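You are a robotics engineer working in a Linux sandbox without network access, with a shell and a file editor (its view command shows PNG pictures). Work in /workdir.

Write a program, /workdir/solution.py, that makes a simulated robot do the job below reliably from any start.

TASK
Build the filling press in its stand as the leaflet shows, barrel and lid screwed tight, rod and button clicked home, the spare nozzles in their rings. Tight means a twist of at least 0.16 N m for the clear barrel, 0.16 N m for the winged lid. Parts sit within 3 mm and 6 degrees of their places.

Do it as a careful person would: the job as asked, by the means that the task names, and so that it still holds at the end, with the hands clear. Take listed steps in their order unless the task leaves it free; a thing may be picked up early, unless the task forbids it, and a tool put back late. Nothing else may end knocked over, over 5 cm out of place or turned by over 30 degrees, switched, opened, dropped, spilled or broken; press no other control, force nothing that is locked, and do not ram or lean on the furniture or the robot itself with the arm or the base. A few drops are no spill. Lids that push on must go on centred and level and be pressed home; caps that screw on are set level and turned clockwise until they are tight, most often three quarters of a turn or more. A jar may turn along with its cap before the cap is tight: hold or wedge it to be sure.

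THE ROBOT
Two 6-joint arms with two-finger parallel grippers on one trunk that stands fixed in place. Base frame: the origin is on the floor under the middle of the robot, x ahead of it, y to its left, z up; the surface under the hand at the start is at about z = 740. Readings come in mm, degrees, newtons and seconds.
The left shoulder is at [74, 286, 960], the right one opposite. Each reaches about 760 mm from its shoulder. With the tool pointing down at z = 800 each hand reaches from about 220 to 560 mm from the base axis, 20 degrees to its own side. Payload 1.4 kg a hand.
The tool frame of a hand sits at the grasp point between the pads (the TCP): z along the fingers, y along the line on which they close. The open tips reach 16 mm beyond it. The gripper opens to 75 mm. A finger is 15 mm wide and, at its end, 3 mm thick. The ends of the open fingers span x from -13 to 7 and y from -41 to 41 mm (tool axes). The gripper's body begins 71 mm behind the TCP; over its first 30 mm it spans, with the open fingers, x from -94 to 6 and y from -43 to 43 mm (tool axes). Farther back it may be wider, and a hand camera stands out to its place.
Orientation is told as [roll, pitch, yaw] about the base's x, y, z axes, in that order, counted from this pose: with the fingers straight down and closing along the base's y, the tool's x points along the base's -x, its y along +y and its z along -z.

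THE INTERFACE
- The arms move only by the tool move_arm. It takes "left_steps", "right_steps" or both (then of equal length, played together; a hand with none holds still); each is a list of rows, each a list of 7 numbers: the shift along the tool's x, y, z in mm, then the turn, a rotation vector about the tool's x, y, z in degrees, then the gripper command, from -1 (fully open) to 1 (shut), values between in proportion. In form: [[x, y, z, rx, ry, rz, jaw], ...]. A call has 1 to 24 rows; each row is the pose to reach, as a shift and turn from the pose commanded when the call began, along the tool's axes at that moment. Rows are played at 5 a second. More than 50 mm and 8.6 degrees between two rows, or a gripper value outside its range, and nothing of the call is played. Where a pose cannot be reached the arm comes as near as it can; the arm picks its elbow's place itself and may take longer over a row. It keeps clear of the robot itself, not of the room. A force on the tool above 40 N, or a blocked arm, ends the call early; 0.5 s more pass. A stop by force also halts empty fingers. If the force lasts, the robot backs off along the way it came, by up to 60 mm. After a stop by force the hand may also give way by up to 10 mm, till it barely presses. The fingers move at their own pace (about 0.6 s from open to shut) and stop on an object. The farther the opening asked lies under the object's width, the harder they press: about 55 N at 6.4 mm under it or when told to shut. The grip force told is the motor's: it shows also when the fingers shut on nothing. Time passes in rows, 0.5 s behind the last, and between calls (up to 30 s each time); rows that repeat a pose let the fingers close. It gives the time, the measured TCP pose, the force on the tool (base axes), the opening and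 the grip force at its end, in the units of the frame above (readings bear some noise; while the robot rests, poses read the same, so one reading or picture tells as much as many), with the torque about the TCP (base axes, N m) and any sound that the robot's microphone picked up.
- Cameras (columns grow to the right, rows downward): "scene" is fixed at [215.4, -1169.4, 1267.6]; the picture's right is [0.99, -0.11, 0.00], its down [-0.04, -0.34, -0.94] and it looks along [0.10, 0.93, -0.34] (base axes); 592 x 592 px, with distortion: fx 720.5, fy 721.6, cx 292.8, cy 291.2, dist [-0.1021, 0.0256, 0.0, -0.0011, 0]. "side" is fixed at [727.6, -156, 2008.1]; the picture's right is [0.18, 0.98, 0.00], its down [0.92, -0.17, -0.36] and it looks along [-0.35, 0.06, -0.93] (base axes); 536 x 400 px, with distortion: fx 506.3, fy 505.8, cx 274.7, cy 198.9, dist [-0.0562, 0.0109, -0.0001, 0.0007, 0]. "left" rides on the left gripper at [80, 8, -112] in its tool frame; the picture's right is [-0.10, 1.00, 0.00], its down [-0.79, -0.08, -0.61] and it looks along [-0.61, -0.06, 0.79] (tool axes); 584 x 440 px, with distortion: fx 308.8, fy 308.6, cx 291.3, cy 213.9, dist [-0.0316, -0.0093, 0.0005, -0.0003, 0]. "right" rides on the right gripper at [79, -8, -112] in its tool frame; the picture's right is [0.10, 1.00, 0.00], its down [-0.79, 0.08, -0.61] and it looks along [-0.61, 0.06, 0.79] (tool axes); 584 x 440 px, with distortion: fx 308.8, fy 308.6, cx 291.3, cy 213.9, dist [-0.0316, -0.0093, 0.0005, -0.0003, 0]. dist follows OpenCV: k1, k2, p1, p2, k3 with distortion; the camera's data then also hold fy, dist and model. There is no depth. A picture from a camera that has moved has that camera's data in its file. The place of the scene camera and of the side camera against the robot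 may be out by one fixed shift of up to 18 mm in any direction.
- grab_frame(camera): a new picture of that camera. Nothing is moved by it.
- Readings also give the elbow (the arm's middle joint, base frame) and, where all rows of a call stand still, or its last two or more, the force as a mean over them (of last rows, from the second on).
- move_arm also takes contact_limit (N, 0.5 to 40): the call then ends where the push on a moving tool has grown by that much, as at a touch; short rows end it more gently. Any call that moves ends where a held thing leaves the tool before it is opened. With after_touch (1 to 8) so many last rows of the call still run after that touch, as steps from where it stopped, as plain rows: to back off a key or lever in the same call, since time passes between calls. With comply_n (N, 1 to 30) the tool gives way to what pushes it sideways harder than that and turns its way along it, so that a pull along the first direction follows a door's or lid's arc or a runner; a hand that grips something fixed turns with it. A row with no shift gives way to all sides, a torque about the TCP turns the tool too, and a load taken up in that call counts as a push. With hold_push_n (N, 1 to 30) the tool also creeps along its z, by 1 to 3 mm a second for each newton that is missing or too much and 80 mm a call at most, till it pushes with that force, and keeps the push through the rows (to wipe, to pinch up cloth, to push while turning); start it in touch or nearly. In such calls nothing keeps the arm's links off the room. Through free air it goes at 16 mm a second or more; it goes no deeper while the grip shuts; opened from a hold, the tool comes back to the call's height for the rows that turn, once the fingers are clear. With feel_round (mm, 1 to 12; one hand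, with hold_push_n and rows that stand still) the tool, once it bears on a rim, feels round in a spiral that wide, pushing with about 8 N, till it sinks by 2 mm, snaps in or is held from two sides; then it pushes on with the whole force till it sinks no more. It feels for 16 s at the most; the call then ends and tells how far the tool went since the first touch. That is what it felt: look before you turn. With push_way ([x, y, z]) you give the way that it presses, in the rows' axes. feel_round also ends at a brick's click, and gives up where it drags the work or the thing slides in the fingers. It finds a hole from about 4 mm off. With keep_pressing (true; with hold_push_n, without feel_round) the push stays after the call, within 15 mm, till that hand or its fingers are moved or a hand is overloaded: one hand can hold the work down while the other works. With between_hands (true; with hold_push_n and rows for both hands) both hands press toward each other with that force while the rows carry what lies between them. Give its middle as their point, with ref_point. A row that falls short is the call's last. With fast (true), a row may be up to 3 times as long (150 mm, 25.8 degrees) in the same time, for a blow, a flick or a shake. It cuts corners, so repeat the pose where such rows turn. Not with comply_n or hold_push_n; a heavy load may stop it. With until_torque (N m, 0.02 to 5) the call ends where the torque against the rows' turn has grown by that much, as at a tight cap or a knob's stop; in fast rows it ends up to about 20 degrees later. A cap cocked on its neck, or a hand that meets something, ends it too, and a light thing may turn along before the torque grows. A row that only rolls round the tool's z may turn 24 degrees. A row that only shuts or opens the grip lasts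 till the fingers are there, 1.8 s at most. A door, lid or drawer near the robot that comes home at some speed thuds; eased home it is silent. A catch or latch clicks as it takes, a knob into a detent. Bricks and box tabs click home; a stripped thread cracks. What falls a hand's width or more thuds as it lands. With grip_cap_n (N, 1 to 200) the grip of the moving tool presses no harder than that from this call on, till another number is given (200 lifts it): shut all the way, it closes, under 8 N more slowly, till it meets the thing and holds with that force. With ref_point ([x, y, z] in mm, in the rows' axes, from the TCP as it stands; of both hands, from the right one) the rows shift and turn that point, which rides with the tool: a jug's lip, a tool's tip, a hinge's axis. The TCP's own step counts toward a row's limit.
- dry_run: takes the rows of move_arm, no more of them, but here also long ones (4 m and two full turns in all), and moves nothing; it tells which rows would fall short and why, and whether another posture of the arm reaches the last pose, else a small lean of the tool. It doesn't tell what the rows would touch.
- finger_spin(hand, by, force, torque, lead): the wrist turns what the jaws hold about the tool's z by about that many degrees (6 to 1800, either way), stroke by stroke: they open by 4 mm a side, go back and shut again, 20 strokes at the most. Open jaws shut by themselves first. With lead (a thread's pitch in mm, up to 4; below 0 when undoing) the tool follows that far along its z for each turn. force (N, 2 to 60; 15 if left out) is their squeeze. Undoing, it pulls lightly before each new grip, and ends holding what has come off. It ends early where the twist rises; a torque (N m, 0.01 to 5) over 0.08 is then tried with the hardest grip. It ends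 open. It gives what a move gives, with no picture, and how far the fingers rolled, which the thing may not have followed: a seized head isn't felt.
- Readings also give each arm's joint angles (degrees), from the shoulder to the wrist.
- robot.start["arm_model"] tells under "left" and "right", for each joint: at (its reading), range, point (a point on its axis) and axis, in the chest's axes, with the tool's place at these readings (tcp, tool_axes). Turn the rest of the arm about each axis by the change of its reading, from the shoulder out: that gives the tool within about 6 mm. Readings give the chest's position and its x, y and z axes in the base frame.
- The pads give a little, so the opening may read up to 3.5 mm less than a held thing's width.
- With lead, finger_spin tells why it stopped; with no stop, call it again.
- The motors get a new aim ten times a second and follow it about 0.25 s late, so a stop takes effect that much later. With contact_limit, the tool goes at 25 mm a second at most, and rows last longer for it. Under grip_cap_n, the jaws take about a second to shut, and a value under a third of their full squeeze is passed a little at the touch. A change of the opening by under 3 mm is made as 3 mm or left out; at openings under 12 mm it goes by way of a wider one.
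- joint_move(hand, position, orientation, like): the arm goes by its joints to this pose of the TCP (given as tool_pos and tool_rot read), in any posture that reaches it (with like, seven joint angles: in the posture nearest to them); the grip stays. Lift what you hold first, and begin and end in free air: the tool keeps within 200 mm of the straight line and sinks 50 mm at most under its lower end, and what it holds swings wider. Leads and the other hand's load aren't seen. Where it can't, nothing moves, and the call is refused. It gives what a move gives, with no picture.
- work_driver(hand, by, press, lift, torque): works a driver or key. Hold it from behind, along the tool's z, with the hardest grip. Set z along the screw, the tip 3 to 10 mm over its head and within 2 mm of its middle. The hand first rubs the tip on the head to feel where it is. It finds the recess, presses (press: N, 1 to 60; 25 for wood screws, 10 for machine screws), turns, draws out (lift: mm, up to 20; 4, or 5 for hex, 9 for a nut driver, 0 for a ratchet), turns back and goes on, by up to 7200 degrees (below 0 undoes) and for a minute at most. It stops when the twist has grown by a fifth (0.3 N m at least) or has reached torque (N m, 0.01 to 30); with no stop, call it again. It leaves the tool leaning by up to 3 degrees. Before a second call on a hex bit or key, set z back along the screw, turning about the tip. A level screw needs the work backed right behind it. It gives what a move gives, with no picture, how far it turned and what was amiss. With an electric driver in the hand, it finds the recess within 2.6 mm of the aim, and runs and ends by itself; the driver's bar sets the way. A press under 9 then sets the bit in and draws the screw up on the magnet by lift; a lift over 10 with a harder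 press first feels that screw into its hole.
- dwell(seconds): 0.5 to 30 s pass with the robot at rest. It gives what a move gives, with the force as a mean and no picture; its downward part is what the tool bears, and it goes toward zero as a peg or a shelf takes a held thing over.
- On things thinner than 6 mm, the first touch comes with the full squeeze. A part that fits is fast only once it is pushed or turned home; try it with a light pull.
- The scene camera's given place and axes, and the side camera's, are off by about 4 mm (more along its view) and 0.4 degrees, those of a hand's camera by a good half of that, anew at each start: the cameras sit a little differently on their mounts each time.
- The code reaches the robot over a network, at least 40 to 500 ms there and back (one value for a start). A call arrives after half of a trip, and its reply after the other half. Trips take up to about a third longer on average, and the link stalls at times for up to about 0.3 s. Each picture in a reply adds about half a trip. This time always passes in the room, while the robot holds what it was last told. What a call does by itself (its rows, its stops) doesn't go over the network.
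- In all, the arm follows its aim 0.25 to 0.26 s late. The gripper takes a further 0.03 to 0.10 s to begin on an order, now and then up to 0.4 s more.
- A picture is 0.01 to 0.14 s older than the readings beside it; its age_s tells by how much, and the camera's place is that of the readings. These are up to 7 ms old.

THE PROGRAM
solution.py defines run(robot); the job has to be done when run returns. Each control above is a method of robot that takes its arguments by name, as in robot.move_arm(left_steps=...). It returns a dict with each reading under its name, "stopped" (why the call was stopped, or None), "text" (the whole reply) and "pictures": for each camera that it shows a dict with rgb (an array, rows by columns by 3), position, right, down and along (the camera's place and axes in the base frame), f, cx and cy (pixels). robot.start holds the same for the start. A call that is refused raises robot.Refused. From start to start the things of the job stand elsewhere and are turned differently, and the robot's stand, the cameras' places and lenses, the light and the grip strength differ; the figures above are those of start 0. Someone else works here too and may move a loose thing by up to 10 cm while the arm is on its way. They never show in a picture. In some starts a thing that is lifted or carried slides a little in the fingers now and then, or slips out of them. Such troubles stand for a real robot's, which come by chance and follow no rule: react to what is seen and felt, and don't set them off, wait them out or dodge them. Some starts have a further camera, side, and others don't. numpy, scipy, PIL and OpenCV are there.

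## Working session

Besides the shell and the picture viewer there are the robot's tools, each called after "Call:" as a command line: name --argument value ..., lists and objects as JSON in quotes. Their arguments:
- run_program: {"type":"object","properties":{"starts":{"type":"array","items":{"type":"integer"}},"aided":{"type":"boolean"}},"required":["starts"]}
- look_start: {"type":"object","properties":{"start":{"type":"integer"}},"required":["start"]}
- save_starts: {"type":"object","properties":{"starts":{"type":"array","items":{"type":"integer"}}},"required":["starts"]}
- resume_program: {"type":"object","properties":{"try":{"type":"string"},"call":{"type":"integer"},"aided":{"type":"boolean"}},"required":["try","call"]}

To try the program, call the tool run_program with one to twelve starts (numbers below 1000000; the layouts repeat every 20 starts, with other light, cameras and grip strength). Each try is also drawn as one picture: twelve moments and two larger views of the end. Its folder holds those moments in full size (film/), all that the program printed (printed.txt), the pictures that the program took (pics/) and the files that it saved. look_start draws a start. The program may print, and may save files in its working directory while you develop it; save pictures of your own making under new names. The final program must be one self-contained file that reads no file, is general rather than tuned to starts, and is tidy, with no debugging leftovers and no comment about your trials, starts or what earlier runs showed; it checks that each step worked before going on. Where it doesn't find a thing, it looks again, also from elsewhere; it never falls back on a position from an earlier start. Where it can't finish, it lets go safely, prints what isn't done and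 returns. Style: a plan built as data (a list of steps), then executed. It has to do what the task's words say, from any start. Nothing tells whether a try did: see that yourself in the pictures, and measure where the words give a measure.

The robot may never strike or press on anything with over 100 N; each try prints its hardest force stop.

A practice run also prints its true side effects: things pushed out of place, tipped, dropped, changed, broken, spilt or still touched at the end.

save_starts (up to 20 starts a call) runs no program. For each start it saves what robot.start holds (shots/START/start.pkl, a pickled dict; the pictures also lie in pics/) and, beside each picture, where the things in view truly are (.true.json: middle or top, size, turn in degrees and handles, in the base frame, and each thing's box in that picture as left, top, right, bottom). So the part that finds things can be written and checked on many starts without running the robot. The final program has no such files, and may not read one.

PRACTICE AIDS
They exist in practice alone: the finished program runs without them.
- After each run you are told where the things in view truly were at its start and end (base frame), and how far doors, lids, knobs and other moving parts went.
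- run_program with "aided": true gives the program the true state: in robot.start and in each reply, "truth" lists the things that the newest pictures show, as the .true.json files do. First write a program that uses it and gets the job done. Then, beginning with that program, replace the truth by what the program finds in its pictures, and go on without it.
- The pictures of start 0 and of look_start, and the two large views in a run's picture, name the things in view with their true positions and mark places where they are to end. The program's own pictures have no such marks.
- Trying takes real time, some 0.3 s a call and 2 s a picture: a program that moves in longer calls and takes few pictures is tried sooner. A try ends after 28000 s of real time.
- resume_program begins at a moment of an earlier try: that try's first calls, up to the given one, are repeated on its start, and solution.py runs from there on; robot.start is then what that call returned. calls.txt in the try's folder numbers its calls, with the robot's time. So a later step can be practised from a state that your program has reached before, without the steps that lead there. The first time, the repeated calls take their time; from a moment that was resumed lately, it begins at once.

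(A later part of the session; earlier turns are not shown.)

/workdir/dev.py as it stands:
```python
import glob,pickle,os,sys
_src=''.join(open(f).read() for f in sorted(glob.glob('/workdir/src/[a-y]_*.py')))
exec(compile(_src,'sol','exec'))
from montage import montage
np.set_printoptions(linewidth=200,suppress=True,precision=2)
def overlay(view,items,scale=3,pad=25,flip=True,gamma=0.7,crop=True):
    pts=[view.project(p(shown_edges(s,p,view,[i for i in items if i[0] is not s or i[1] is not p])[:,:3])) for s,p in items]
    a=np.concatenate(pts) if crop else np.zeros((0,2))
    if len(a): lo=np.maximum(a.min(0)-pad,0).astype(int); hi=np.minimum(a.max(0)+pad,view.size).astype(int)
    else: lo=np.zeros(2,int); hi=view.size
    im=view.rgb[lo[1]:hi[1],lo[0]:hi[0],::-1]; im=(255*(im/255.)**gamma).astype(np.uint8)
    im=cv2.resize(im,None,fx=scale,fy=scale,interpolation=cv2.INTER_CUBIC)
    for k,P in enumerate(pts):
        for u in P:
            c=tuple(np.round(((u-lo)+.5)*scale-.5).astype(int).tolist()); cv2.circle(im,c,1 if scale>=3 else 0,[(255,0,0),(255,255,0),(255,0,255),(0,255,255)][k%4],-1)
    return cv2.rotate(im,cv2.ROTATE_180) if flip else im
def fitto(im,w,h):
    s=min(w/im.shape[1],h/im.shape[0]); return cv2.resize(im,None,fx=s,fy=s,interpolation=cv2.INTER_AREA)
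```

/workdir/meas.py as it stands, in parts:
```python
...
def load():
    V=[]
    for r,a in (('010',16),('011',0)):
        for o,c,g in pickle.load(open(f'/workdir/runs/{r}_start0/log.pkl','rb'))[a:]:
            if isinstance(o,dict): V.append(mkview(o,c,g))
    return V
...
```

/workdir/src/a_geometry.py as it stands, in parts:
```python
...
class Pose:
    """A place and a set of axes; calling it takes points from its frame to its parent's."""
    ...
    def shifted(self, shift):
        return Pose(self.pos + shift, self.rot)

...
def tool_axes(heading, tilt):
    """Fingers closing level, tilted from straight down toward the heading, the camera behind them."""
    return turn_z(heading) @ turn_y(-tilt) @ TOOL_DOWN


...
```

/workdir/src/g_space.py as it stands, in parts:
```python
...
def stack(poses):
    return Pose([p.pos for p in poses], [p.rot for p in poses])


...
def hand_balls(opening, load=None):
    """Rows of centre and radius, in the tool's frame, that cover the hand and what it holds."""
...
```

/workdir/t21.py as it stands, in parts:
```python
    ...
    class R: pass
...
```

```bash
cd /workdir && cat > t32.py <<'EOF'
from t21 import *
import re
from scipy.optimize import least_squares
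D=[]
for y,z,tilt,h,r in pickle.load(open('runs/036_start12/dry.pkl','rb')):
    m=re.findall(r"row (\d): ([^;]*); short by ([\d.]+) mm and ([\d.]+)",r)
    if len(m)==1 and m[0][0]=='2' and 'body' in m[0][1] and float(m[0][3])<0.5: D.append((Pose([130+float(m[0][2]),y,z],tool_axes(h,tilt)),47,0,(y,z,tilt,h)))
    elif 'short' not in r: D.append((Pose([130,y,z],tool_axes(h,tilt)),47,1,(y,z,tilt,h)))
n1=len(D)
for o in pickle.load(open('runs/043_start2/dry.pkl','rb')):
    m=re.findall(r"row (\d): ([^;]*); short by ([\d.]+) mm and ([\d.]+)",o[-1]); R=Pose(o[9],o[10])
    if 'short' not in o[-1]: D.append((R,o[4]+14,1,o[:4]))
    elif 'body' in m[0][1] and m[0][0] in '23' and float(m[0][3])<0.5: D.append((R.shifted(Z*(float(m[0][2])+50*(m[0][0]=='2'))),o[4]+14,0,o[:4]))
print(n1,len(D))
P=np.array([d[0](hand_balls(d[1])[:,:3]) for d in D]); B=hand_balls(47); free=np.array([d[2] for d in D])
grp=np.r_[[0]*9,1,2,3,3,4,[5]*36]
def dist(p):
    d=np.stack([P[...,0]-p[0],P[...,2]-p[1]],-1); box=np.linalg.norm(np.maximum(d,0),axis=-1)+np.minimum(d.max(-1),0)
    cyl=np.hypot(P[...,0]-60,abs(P[...,1])-300)-p[2]; top=P[...,2]-p[3]; d=np.stack([cyl,top],-1); cyl=np.linalg.norm(np.maximum(d,0),axis=-1)+np.minimum(d.max(-1),0)
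    return np.minimum(box,cyl)-B[:,3]-np.r_[0,p[4:9]][grp]
def res(p):
    g=dist(p).min(1); return np.r_[np.where(free,np.minimum(g,0),g),p[4:]*0.02]
p0=np.array([168,872,72,1000,0,0,0,0,0.]); print(np.percentile(res(p0)[:-5],[0,5,25,50,75,95,100]))
for z0 in (860,880,900):
    p0[1]=z0; r=least_squares(res,p0,loss='soft_l1',f_scale=3); print(r.x,r.cost,np.percentile(res(r.x)[:-5],[0,5,25,50,75,95,100]))
g=dist(r.x); e=res(r.x)
for k in np.argsort(-abs(e[:-5]))[:25]: b=g[k].argmin(); print(D[k][3],free[k],round(e[k],1),B[b,:3],P[k,b].round())
EOF
python3 t32.py
```

```text
326 484
[-37.49 -21.3   -9.5   -5.    -1.22   5.92  13.33]
[ 164.44  872.79 -161.51 -305.78    0.      0.     -3.69   -9.      0.69] 4840.415349562094 [-27.42 -10.55  -3.22  -0.21   3.21  11.1   50.21]
[ 164.44  872.79 -166.85 2657.86    0.      0.     -3.72   -9.      0.69] 4840.415388274652 [-27.42 -10.55  -3.22  -0.21   3.21  11.1   50.21]
[ 164.48  872.64   55.31 1000.     -0.     -0.    -10.32   -9.42    0.52] 4401.728315148678 [-26.85 -10.42  -3.2   -0.11   3.29  11.19  21.3 ]
(350, 830, 40, -60) 0 -26.9 [  80.    0. -112.] [151. 465. 864.]
(300, 775, -45, 0) 0 -25.2 [  5.5 -25.3  13.5] [142. 275. 769.]
(350, 775, 40, -60) 0 -21.7 [  80.    0. -112.] [161. 465. 809.]
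(250, 830, 0, 0) 0 21.3 [  80.    0. -112.] [141. 250. 942.]
(350, 775, 20, -60) 0 -18.8 [  80.    0. -112.] [164. 448. 853.]
(200, 775, -30, 0) 0 -18.3 [  5.5 -25.3  13.5] [148. 175. 766.]
(250, 775, -45, 30) 0 -18.1 [ 5.5 25.3 13.5] [149. 265. 769.]
(350, 775, -45, 30) 0 -18.1 [ 5.5 25.3 13.5] [149. 365. 769.]
(350, 775, -45, -30) 0 -18.1 [  5.5 -25.3  13.5] [149. 335. 769.]
(300, 775, -45, 30) 0 -18.1 [ 5.5 25.3 13.5] [149. 315. 769.]
(60, 775, -45, 30) 0 -18.1 [ 5.5 25.3 13.5] [149.  75. 769.]
(200, 775, -45, 30) 0 -18.1 [ 5.5 25.3 13.5] [149. 215. 769.]
(300, 775, -45, -30) 0 -18.1 [  5.5 -25.3  13.5] [149. 285. 769.]
(250, 775, -45, -30) 0 -18.1 [  5.5 -25.3  13.5] [149. 235. 769.]
(300, 830, 0, 30) 0 18.0 [  80.    0. -112.] [143. 260. 942.]
(350, 830, 0, 30) 0 17.4 [  80.    0. -112.] [151. 310. 942.]
(250, 775, -30, 0) 0 -17.3 [  5.5 -25.3  13.5] [149. 225. 766.]
(300, 775, -30, 0) 0 -17.3 [  5.5 -25.3  13.5] [149. 275. 766.]
(350, 775, -30, 0) 0 -17.3 [  5.5 -25.3  13.5] [149. 325. 766.]
('left', 210, 0, 37) 0 16.3 [-45.  -36.5 -55. ] [194. 124. 860.]
(300, 830, 0, 0) 0 16.1 [  80.    0. -112.] [150. 300. 942.]
('right', 150, -10, 45) 0 15.6 [-76.  28. -84.] [198.  35. 891.]
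(300, 830, -15, 0) 0 14.8 [  80.    0. -112.] [149. 300. 959.]
('right', 150, 0, 37) 0 14.2 [-76.  28. -84.] [195.  62. 893.]
('left', 225, -20, 22) 0 13.2 [-76. -28. -84.] [195.  54. 892.]
```

```bash
cd /workdir && ls && wc -l src/*.py x_*.py && cat mk.sh
```

```text
bak
dev.py
dry.npy
ed.py
kin.py
lay.py
lg.sh
lib0.py
lib1.py
lib2.py
log.txt
meas.py
mk.sh
montage.py
o1.txt
o2.txt
pics
runs
sfm.py
shots
showv.py
solution.py
src
start0
surv.py
t1.py
t10.py
t11.py
t12.py
t13.py
t14.py
t15.py
t16.py
t17.py
t18.py
t19.py
t2.py
t20.py
t21.py
t22.py
t23.py
t24.py
t25.py
t26.py
t27.py
t28.py
t29.py
t3.py
t30.py
t31.py
t32.py
t4.py
t5.py
t6.py
t7.py
t8.py
t9.py
v
x_aided.py
x_e1.py
x_fric.py
x_job.py
x_resume.py
x_run.py
x_survey.py
   193 src/a_geometry.py
   175 src/b_shapes.py
   169 src/c_views.py
   102 src/d_parts.py
   196 src/e_calibration.py
   136 src/f_arm.py
   335 src/g_space.py
   106 src/h_find.py
   221 src/i_scene.py
   524 src/j_job.py
    39 x_aided.py
    27 x_e1.py
    20 x_fric.py
    65 x_job.py
    28 x_resume.py
    16 x_run.py
    20 x_survey.py
  2372 total
#!/bin/bash
cat /workdir/src/[a-y]_*.py "$@" > /workdir/solution.py
```

```bash
cd /workdir && cat src/j_job.py
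```

```text
# ---------------------------------------------------------------- the job

@dataclass
class Seat:
    """A part's place in the stand's frame, and heights counted from that place."""
    x: float
    z: float
    above: float         # where the part is brought to first
    rims: tuple          # where it may catch on its way down
    rests: float         # where it comes to rest, or is let go if it drops
    drops: bool = False  # whether it falls the rest of the way
    cap: bool = False    # whether it goes over what is there, not into it
    trial: bool = False  # whether it only goes on to try the thread; it first feels how high the rim is


THREAD, MM_PER_DEGREE = 6.0, 3 / 360
SEATS = {"green nozzle": Seat(RING_XS["green nozzle"], 20, above=38, rims=(), rests=1, drops=True),
         "pink nozzle": Seat(RING_XS["pink nozzle"], 20, above=38, rims=(), rests=1, drops=True),
         "ring": Seat(POCKET_X, 44, above=32, rims=(6,), rests=0),
         "yellow nozzle": Seat(POCKET_X, 23, above=50, rims=(), rests=17, drops=True),
         "barrel": Seat(POCKET_X, 47, above=38, rims=(12,), rests=THREAD),
         "piston": Seat(POCKET_X, 61, above=106, rims=(86,), rests=77, drops=True),
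         "rod": Seat(POCKET_X, 72.7, above=86, rims=(11,), rests=1.5),
         "lid": Seat(POCKET_X, 136, above=56, rims=(33, 23, 11), rests=THREAD, cap=True),
         "button": Seat(POCKET_X, 171, above=30, rims=(9.5,), rests=1.5, cap=True)}
LID_TRIAL = replace(SEATS["lid"], above=42, rims=(11,), trial=True)

PLAN = [("set_in", "green nozzle"),
        ("set_in", "pink nozzle"),
        ("set_in", "ring"),
        ("set_in", "yellow nozzle"),
        ("screw_tight", "barrel"),
        ("try_thread", "lid"),
        ("set_in", "piston"),
        ("click_home", "rod"),
        ("screw_tight", "lid"),
        ("click_home", "button")]
TURNING_OVER = [("turn_over", "barrel"), ("screw_tight", "barrel"), ("try_thread", "lid")]

ATTEMPTS = 6
LIGHT_PUSH, FIRM_PUSH, HARD_PUSH = 3.0, 5.0, 10.0
SEARCHES = ((3, 0.7, 0), (5, 1.2, 1.5), (3, 1.5, 4))  # lean, sideways force and radius of each round of feeling for a hole
CLICK_PUSHES = (6, 10, 14, 17, 20, 24)
RISING_TWIST, TIGHT_TWIST = 0.3, 0.5  # as the joints show them, with 0.1 to 0.25 of friction
LAST_TURN = 70.0                      # how far before the thread's end the firm grip takes over
THREAD_TURN, THREAD_DOUBT = 735.0, 40.0  # how far a tight part is turned back till it comes free
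TRIAL_TURN = 30                       # a thread that has taken lets go only after it has been turned in and out again


class Job(Scene):
    """Takes the parts and fits them."""

    def __init__(self, robot):
        super().__init__(robot)
        self.to_do = list(PLAN)

    @property
    def holder(self):
        return next((arm for arm in self.arms.values() if arm.load), None)

    # ------------------------------------------------------------ taking and putting down

    def reach_over(self, grasp):
        """Brings the open hand above the grasp and takes a picture. The grasp counts as failed till the fingers hold the part."""
        self.space.failures.append((grasp.arm, grasp.site.pose * grasp.pose))
        grasp.arm.opening = grasp.site.opening(grasp.hold)
        self.travel(grasp.arm, (grasp.site.pose * grasp.pose).shifted(Z * max(grasp.site.rise, grasp.hold.rise)))
        return grasp.arm.look()

    def close_on(self, thing, pose, grasp):
        arm, tool = grasp.arm, pose * grasp.pose
        arm.settle_at(tool.shifted(Z * 20), 3)
        arm.settle_at(tool, 1.3)
        if length(arm.tool.pos - tool.pos) > 5:
            log("  off", tool.step_to(arm.tool), arm.exerted(arm.tool.pos)[:3], arm.aim - arm.q)
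            raise Trouble(f"the fingers did not get round the {thing.name}")
        before = tool.step_to(arm.tool)[:3]
        arm.grip(thing.force)
        log("  grip", before, tool.step_to(arm.tool)[:3], arm.width)
        held = arm.tool.inverse * pose
        held = held.shifted(-Y * held(Z * grasp.pose(GRIP_POINT)[2])[1])
        arm.load, thing.pose = Load(thing, grasp.hold, held, held), None
        if not arm.holding:
            raise Trouble(f"the fingers missed the {thing.name}")
        self.space.failures.pop()

    def take(self, thing, goal):
        """Picks the part up and gives the site to carry it to: the goal, a place for a new grasp, or None for any free spot."""
        for _ in range(8):
            grasp, destination = self.space.next_carry(thing, goal) or (self.space.loose_grasp(thing), None)
            if not grasp:
                self.drag(thing)
                continue
            log("take", thing.name, grasp.arm.side, "tilt", round(bearing([abs(grasp.pose.axis[2]), grasp.pose.rot[2, 0] * -1])), grasp.hold.fingertips, grasp.hold.from_below, thing.pose.pos,
                "to goal" if destination is goal else destination and ("relay", destination.pose.pos, upright(destination.pose)))
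            thing.pose = grasp.site.pose
            pose = self.measure_loose(thing, self.reach_over(grasp))
            if pose and length(pose.pos - grasp.site.pose.pos) < 7:
                self.close_on(thing, pose, grasp)
                grasp.arm.move_to(grasp.arm.tool.shifted((pose.axis if upright(pose) else Z) * grasp.site.rise))
                self.measure_load(grasp.arm, grasp.arm.look())
                return destination
            self.space.failures.pop()
        raise Trouble(f"the {thing.name} is never where it was seen")

    def measure_loose(self, thing, view):
        """The pose of a loose part as the view shows it; if it doesn't, the part is looked for and None is given."""
        pose = self.measure(thing, view, 3, (-6, 0, 6)) or self.measure(thing, view, 6, range(-18, 19, 6))
        if not pose:
            self.locate(thing, thing.pose.pos)
        return pose

    def drag(self, thing):
        """Draws a part that the fingers cannot get round to a better place, with the shut fingertips resting on it."""
        choice = self.space.best_drag(thing)
        if not choice:
            raise Trouble(f"the {thing.name} lies where no hand can get at it")
        (arm, tool, shift), planned = choice, thing.pose
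        log("drag", thing.name, arm.side, tool.pos, round(angle_between(tool.axis, -Z)), shift)
        arm.opening = 0.0
        self.travel(arm, tool.shifted(Z * 35))
        pose = self.measure_loose(thing, arm.look())
        if pose:
            tool = tool.shifted(pose.pos - planned.pos)
            arm.settle_at(tool.shifted(Z * 8), 2)
            arm.move_to(tool.shifted(-Z * 8), pace=3)
            start = arm.loaded_tool()
            arm.play([arm.pressing_aim(start.shifted(shift * k), start(FINGERTIP) + shift * k, -Z * FIRM_PUSH) for k in np.linspace(0, 1, 20)])
            log("  dragged", tool.step_to(start)[:3], start.step_to(arm.loaded_tool())[:3], SPY.tr(thing.name))
            arm.move_to(arm.tool.shifted(Z * 35))
            thing.pose = thing.pose.shifted(shift)
            self.locate(thing, thing.pose.pos)

    def let_go(self, arm, site):
        load = arm.load
        load.thing.pose, arm.load = arm.tool * load.pose, None
        arm.open_to(site.opening(load.hold))
        arm.move_to(arm.tool.shifted(Z * max(site.rise, load.hold.rise)))

    def put_down(self, arm, site=None):
        """Sets the load on the table, at the site if the hand can get there."""
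        thing = arm.load.thing
        if not site or np.isinf(self.space.placing(arm, site)[1]):
            sites = [] if arm.load.hold.loose else self.space.waysides(thing)
            site = min(sites, key=lambda s: self.space.placing(arm, s)[1], default=None)
            if not site or np.isinf(self.space.placing(arm, site)[1]):
                return self.let_down(arm)
        self.travel(arm, self.space.placing(arm, site)[0].shifted(Z * 30))
        self.measure_load(arm, arm.look())
        tool = self.space.placing(arm, site)[0]
        arm.move_to(tool.shifted(Z * 6))
        arm.move_to(tool.shifted(-Z * 2), pace=4)
        log("  put down", tool.step_to(arm.tool))
        self.let_go(arm, site)
        thing.pose = settled(thing, thing.pose)

    def let_down(self, arm):
        """Lets the load go just over the table, and looks how it has come to rest."""
        thing, tool = arm.load.thing, self.space.letting_down(arm)
        if not tool:
            raise Trouble(f"there is no place to put the {thing.name} down")
        log("  let down", tool.pos, round(angle_between(tool.axis, -Z)), "lean", round(angle_between((tool * arm.load.pose).axis, Z)))
        self.travel(arm, tool.shifted(Z * 30))
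        arm.settle_at(tool, 2)
        self.let_go(arm, Site(tool))
        self.locate(thing, thing.pose.pos)

    def fetch(self, thing, goal):
        """Ends with the part in a hand, in a grasp that suits the goal."""
        for _ in range(6):
            destination = goal if self.holder else self.take(thing, goal)
            if destination is goal and self.suits(self.holder, goal):
                return self.holder
            self.put_down(self.holder, destination if destination is not goal else None)
        raise Trouble(f"no grasp on the {thing.name} suits its seat")

    def suits(self, arm, goal):
        load = arm.load
        fingertips = load.pose.inverse([(-5, 0, 15), (7, 0, 15)])[:, 2].min()
        too_low = load.thing.stands_well and fingertips < load.hold.fingertips - 3
        return not too_low and not load.hold.loose and np.isfinite(self.space.placing(arm, goal)[1])

    # ------------------------------------------------------------ bringing a part into its hole

    def site(self, thing, seat, height, rise):
        touching = [self.stand] + [other for other, place in self.seated.items() if place.pos[0] == seat.x]
        return Site(self.stand.pose * Pose([seat.x, 0, seat.z + height]), rise, tuple(touching), play=12,
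                    lean_effort=3 if thing.shape is BARREL else 1.5, turn_step=60 if thing.shape is RING else 15)

    def entry(self, thing, seat):
        """The site at which the hand is lowest while it brings the part."""
        return replace(self.site(thing, seat, seat.rests, seat.above - seat.rests), swing=TRIAL_TURN * seat.trial)

    def note_seated(self, thing, height):
        """Notes that the part is in its hole, so far above its seat."""
        seat, pose = SEATS[thing.name], thing.pose or self.holder.tool * self.holder.load.pose
        self.seated[thing] = self.brought[thing] = Pose([seat.x, 0, seat.z + height], turn_z(pose.yaw - self.stand.pose.yaw))
        thing.pose = thing.pose and self.stand.pose * self.seated[thing]

    def height(self, thing):
        return self.seated[thing].pos[2] - SEATS[thing.name].z

    def insert(self, thing, seat):
        """Brings the part into its hole, where the hand still holds it, and gives the height that it gets down to."""
        for ahead in (0, 2.5, -2.5, 0, 5, -5):
            site = self.entry(thing, seat)
            arm = self.fetch(thing, site)
            tool = self.space.placing(arm, site)[0].shifted(Z * site.rise)
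            if length(tool.step_to(arm.tool)) > 8:
                self.travel(arm, tool)
            view = arm.look()
            self.measure_load(arm, view)
            place = self.measure_stand(view) * Pose([seat.x, 0, seat.z])
            if not self.suits(arm, self.entry(thing, seat)):
                continue
            tools = [place * Pose(rot=turn_z(a)) * arm.load.pose.inverse for a in range(0, 360, site.turn_step)]
            tool = min(tools, key=lambda t: length(t.step_to(arm.tool)[3:]))
            height = self.lower(arm, seat, place, tool.shifted(np.cross(tool.rot[:, 1], Z) * ahead))
            if height is not None:
                return height
            arm.play([arm.q])
            arm.move_to(tool.shifted(Z * seat.above))
        raise Trouble(f"the {thing.name} does not go into its hole")

    def lower(self, arm, seat, place, tool):
        """Lowers the load past each rim; tool is the pose that has it seated. Gives the height it gets to, or None if it sticks."""
        def height():
            return (place.inverse * arm.loaded_tool() * arm.load.pose).pos[2]

        def touch(pose, rim):
            arm.settle_at(pose.shifted(Z * (rim + 5)))
            report(arm, place, "over")
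            arm.move_to(pose.shifted(Z * (rim - 5)), pace=3)
            report(arm, place, "touch")

        arm.settle_at(tool.shifted(Z * (seat.above - 6)), 1.5)
        if seat.trial:
            beside = tool.shifted(np.cross(tool.rot[:, 1], Z) * 10)
            touch(beside, seat.rims[0])
            tool, place = (pose.shifted(Z * (height() - seat.rims[0])) for pose in (tool, place))
            arm.move_to(beside.shifted(Z * (seat.rims[0] + 12)))

        def gets_below(level):
            """Feels for the hole for as long as the load stands above this height."""
            for search in SEARCHES:
                if height() > level:
                    self.feel(arm, tool.shifted(Z * (height() - 2)), place(Z * (height() - 2)), seat.cap, *search)
                    report(arm, place, "rocked")
            return height() < level

        for rim, below in zip(seat.rims, (*seat.rims[1:], seat.rests)):
            level = rim - min(3.5, (rim - below) / 2)
            if height() > level:
                touch(tool, rim)
            if height() > rim + 6 or not gets_below(level):
                return None
        if seat.rims:
            tool = tool.shifted((arm.loaded_tool().pos - tool.pos) * [1, 1, 0])
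        if seat.drops:
            arm.settle_at(tool.shifted(Z * min(seat.rests + 12, height())))
            arm.move_to(tool.shifted(Z * seat.rests), pace=4)
        else:
            self.push(arm, LIGHT_PUSH)
            if height() > seat.rests + 4.5 and gets_below(seat.rests + 4.5):
                self.push(arm, LIGHT_PUSH)
        report(arm, place, "down")
        if seat.trial and height() > seat.rests / 2:
            self.feel(arm, arm.loaded_tool(), place(Z * height()), seat.cap, 2, 0, 0)
            self.push(arm, FIRM_PUSH)
            report(arm, place, "shaken down")
        return height() if height() < seat.rests + 4.5 else None

    def feel(self, arm, tool, point, cap, lean, drag, radius):
        """Rocks the load round under a light push, drawing it the way that hooks its lowest edge behind the rim."""
        angles = np.arange(0, 541, 30)
        aims = []
        for angle, share in zip(angles, np.minimum(1, np.minimum(angles, angles[-1] - angles) / 90)):
            way = turn_z(angle + (90 if cap else -90))[:, 0] * share
            rocked = tool.turned_about(point, rotation(turn_z(angle)[:, 0] * lean * share)).shifted(way * radius)
            aims.append(arm.pressing_aim(rocked, point, way * drag - Z * LIGHT_PUSH * min(1, (angle + 30) / 90)))
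        arm.play(aims)

    def push(self, arm, *forces):
        """Presses the load straight down where it is, with one force after the other."""
        part = arm.loaded_tool() * arm.load.pose
        tool = arm.loaded_tool().turned_about(part.pos, turn_onto(part.axis, Z))
        arm.play([arm.pressing_aim(tool, part.pos, -Z * force) for force in np.repeat(forces, 2)])

    # ------------------------------------------------------------ parts that are in their holes

    def take_seated(self, thing, turn, firm=True):
        """Grips a part that is in its hole, so that as much as can be of this clockwise turn is in reach."""
        for _ in range(3):
            site = replace(self.site(thing, SEATS[thing.name], 0, 40), pose=thing.pose)
            grasp = self.space.best_stroke(thing, site, turn, firm)
            if not grasp:
                break
            log("  stroke", grasp.arm.side, round(angle_between(grasp.pose.axis, -Z)), grasp.hold.fingertips)
            view = self.reach_over(grasp)
            if thing.shape is LID and self.measure(thing, view, 2.5, range(-45, 46, 5)):
                self.note_seated(thing, self.height(thing) + wrap(thing.pose.yaw - site.pose.yaw) * MM_PER_DEGREE)
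            stand = self.measure_stand(view)
            if abs(wrap(thing.pose.yaw - site.pose.yaw)) < 8:
                self.close_on(thing, stand * self.seated[thing], grasp)
                return grasp.arm
            self.space.failures.pop()
        raise Trouble(f"no hand can get at the {thing.name}")

    def release(self, thing):
        arm, seat = self.holder, SEATS[thing.name]
        if not seat.drops:
            arm.play([arm.q])
        self.let_go(arm, self.site(thing, seat, 0, 29 if thing.shape is PISTON else 40))
        self.note_seated(thing, self.height(thing))
        return arm

    def thread_poses(self, arm, start, angles):
        axis = (start * arm.load.pose).pos
        return [start.turned_about(axis, turn_z(-angle)).shifted(-Z * angle * MM_PER_DEGREE) for angle in angles]

    def room_to_turn(self, arm, way):
        """How far the arm can turn its seated load: clockwise if way is 1, anticlockwise if it is -1."""
        thing, tools = arm.load.thing, self.thread_poses(arm, arm.loaded_tool(), way * np.arange(5, 211, 5))
        efforts = self.space.efforts(arm, thing, arm.load.hold, stack(tools), self.site(thing, SEATS[thing.name], 0, 40), spare=False)
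        return 5.0 * np.cumprod(np.isfinite(efforts)).sum()

    def turn(self, arm, start, first, last, push):
        """Turns the load from one clockwise angle to another, counted from the start, and gives the twist that it then exerts."""
        thing, axis = arm.load.thing, (start * arm.load.pose).pos
        angles = np.linspace(first, last, 4 + int(abs(last - first) / 6))[1:]
        arm.play([arm.pressing_aim(tool, axis, -Z * push) for tool in self.thread_poses(arm, start, angles)])
        if thing in self.seated:
            self.seated[thing] = self.seated[thing].moved([0, 0, (first - last) * MM_PER_DEGREE, 0, 0, first - last])
        return -arm.exerted(axis, -Z * push)[5]

    def turns_left(self, thing):
        return self.height(thing) / MM_PER_DEGREE

    def tighten(self, arm):
        """Turns the seated load clockwise as far as the arm can, and tells whether it got tight."""
        thing, start, angle, twist, all_ = arm.load.thing, arm.loaded_tool(), 0.0, 0.0, []
        room = self.room_to_turn(arm, 1)
        while twist < TIGHT_TWIST and angle < room:
            running = self.turns_left(thing) - LAST_TURN
            if running < 1 and arm.load.hold.effort > 1 and angle > 0:
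                break
            step = min(3 if twist > RISING_TWIST and running < 1 else np.clip(running, 6, 45), room - angle)
            twist = self.turn(arm, start, angle, angle + step, FIRM_PUSH if running < 1 else LIGHT_PUSH)
            angle += step
            all_.append(twist)
        log("  turned", round(angle), "left", round(self.turns_left(thing)), np.array(all_))
        return twist >= TIGHT_TWIST

    def lift_off(self, arm, angles):
        """Turns the load through the angles, which free it from its thread, and lifts it; the rest must stay behind."""
        self.seated.pop(arm.load.thing, None)
        for _ in range(3):
            start = arm.loaded_tool()
            for first, last in zip((0, *angles), angles):
                log("  free", last, round(self.turn(arm, start, first, last, LIGHT_PUSH / 2), 2))
            free = arm.loaded_tool()
            arm.move_to(free.shifted(Z * 35), pace=6)
            if not self.shown_risen(arm.look(), 35):
                return
            arm.settle_at(free.shifted(Z * 10))
            arm.move_to(free, pace=3)
            self.feel(arm, free, (free * arm.load.pose).pos, False, *SEARCHES[0])
            angles = (TRIAL_TURN, -TRIAL_TURN / 2)
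        raise Trouble(f"the {arm.load.thing.name} does not come off")

    def shown_risen(self, view, rise):
        """Whether the view shows the parts of the press that much above their seats rather than in them."""
        press = Group([(thing.shape, seat) for thing, seat in self.seated.items() if seat.pos[0] == POCKET_X])
        stand = search_shape(STAND, [self.stand.pose], view, (2.5, 2.5, 2, 0.2, 0.2, 3), blockers=self.blockers(self.stand, self.stand.pose)).pose
        stayed, risen = (search_shape(press, [stand.shifted(Z * up)], view, (1, 1, 1, 1, 1, 0.5), blockers=[(STAND, stand)]) for up in (0, rise))
        log("  risen?", round(stayed.match, 2), stayed.count, round(risen.match, 2), risen.count, view=view, items=[(press, stayed.pose)])
        return risen.match > max(0.5, stayed.match + 0.1)

    def shown_seated(self, thing, view):
        expected = self.measure_stand(view, without=thing) * self.seated[thing]
        fit = search_shape(thing.shape, [expected], view, (1, 1, 1, 1, 1, 10), blockers=self.blockers(thing, expected))
        log("  check", thing.name, round(fit.match, 2), fit.count, expected.step_to(fit.pose), view=view, items=[(thing.shape, fit.pose)])
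        return fit.match > 0.55 and fit.count > 25 and length(fit.pose.pos - expected.pos) < 4 and angle_between(fit.pose.axis, Z) < 6

    def check(self, thing, arm):
        """Makes sure that the part is in its hole, if need be from other sides."""
        if self.shown_seated(thing, arm.look()):
            return
        for view in best_views(thing.pose.pos, self.overview, 3):
            if any(self.shown_seated(thing, v) for v in self.look_from([(view.side, self.calibration.tool(view.side, view.q))])):
                return
        del self.seated[thing]
        self.locate(thing, thing.pose.pos)
        raise Trouble(f"the {thing.name} was not in its seat")

    # ------------------------------------------------------------ the steps of the plan

    def bring(self, thing):
        if thing not in self.seated:
            seat = SEATS[thing.name]
            self.insert(thing, seat)
            self.note_seated(thing, 0.0 if seat.drops else seat.rests)

    def set_in(self, thing):
        self.bring(thing)
        self.check(thing, self.release(thing) if self.holder else min(self.arms.values(), key=lambda arm: arm.parked))

    def try_thread(self, lid):
        """The barrel's ends look alike, but the lid's thread takes on only one: on the other the lid sinks right down."""
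        barrel = self.things["barrel"]
        if not barrel.top_known:
            takes = self.insert(lid, LID_TRIAL) > THREAD / 2
            log("  thread takes", takes, SPY.tr("barrel"))
            self.lift_off(self.holder, (TRIAL_TURN, -TRIAL_TURN / 2))
            barrel.top_known = True
            if not takes:
                self.to_do[1:1] = TURNING_OVER
        if self.holder:
            self.put_down(self.holder)

    def turn_over(self, thing):
        """Unscrews the part, stands it on the table and from now on takes its other end for the top."""
        thing.top_known = False
        while thing in self.seated:
            to_go = THREAD_TURN - self.turns_left(thing)
            arm = self.take_seated(thing, -to_go - THREAD_DOUBT)
            room = self.room_to_turn(arm, -1)
            if to_go + THREAD_DOUBT <= room or to_go <= THREAD_DOUBT + 1:
                self.lift_off(arm, (-min(to_go + THREAD_DOUBT, room),))
            else:
                start, angle = arm.loaded_tool(), min(room, to_go - THREAD_DOUBT)
                loosen = min(angle, 20) * (to_go > THREAD_TURN - 20)
                log("  loosen", self.turn(arm, start, 0, -loosen, HARD_PUSH) if loosen else "")
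                log("  undo", angle, "of", to_go, self.turn(arm, start, -loosen, -angle, LIGHT_PUSH))
                self.release(thing)
        if self.holder:
            self.put_down(self.holder)
            thing.pose, thing.top_known = end_for_end(thing.shape, thing.pose), True

    def screw_tight(self, thing):
        self.bring(thing)
        for _ in range(30):
            to_go = self.turns_left(thing)
            if to_go < -360:
                break
            tight = self.tighten(self.holder or self.take_seated(thing, max(to_go, 0) + 45, to_go < LAST_TURN + 10))
            arm = self.release(thing)
            if tight:
                self.note_seated(thing, 0.0)
                return self.check(thing, arm)
        raise Trouble(f"the {thing.name} does not get tight")

    def click_home(self, thing):
        self.bring(thing)
        arm = self.holder or self.take_seated(thing, 15)
        for force in CLICK_PUSHES:
            if not arm.clicked:
                self.push(arm, force, force, LIGHT_PUSH)  # a call that ended on the full push would count as blocked
                report(arm, self.stand.pose * self.seated[thing], f"{force} N")
        if not arm.clicked:
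            raise Trouble(f"the {thing.name} does not click")
        self.note_seated(thing, 0.0)
        self.check(thing, self.release(thing))

    def recover(self):
        """Gets the hands into free air, and finds a part again that got away."""
        lost = None
        for arm in self.arms.values():
            if arm.parked and not arm.load:
                continue
            arm.play([arm.q] * 2)
            if arm.load and arm.load.thing in self.seated:
                self.release(arm.load.thing)
            elif arm.load and not arm.holding:
                lost, arm.load.thing.pose, arm.load = arm.load.thing, arm.tool * arm.load.pose, None
            if not arm.load:
                arm.open_to(arm.width + 12)
            tools = [arm.tool.shifted(Z * up) for up in (50, 30, 15, 0)]
            arm.move_to(next((t for t in tools if joint_margins(arm.reading_for(t)).min() > 1), arm.tool))
            arm.take_aim()
        if lost:
            self.locate(lost, lost.pose.pos)

    def carry_out(self, action, name):
        for arm in self.arms.values():
            arm.heard = ""
        for attempt in range(ATTEMPTS):
            try:
                if attempt:
                    self.recover()
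                return getattr(self, action)(self.things[name])
            except Trouble as trouble:
                print(f"{name}: {trouble}")
                log("TROUBLE", trouble)
        raise Trouble(f"the {name} could not be fitted")

    def work(self):
        while self.to_do:
            log("=====", *self.to_do[0])
            self.carry_out(*self.to_do[0])
            log("truth", SPY.tr(self.to_do[0][1]))
            self.to_do.pop(0)

    def stand_clear(self):
        if self.holder and self.holder.load.thing in self.seated:
            self.release(self.holder.load.thing)
        elif self.holder:
            self.put_down(self.holder)
        for arm in self.arms.values():
            self.park(arm)


def run(robot):
    job = Job(robot)
    try:
        job.survey()
        job.work()
        print("The filling press is built.")
    except (Trouble, robot.Refused) as trouble:
        print(f"Stopped: {trouble}. Not done: {', '.join(' '.join(step).replace('_', ' ') for step in job.to_do)}.")
    try:
        job.stand_clear()
    except (Trouble, robot.Refused) as trouble:
        print(f"The hands could not be drawn back: {trouble}.")
```

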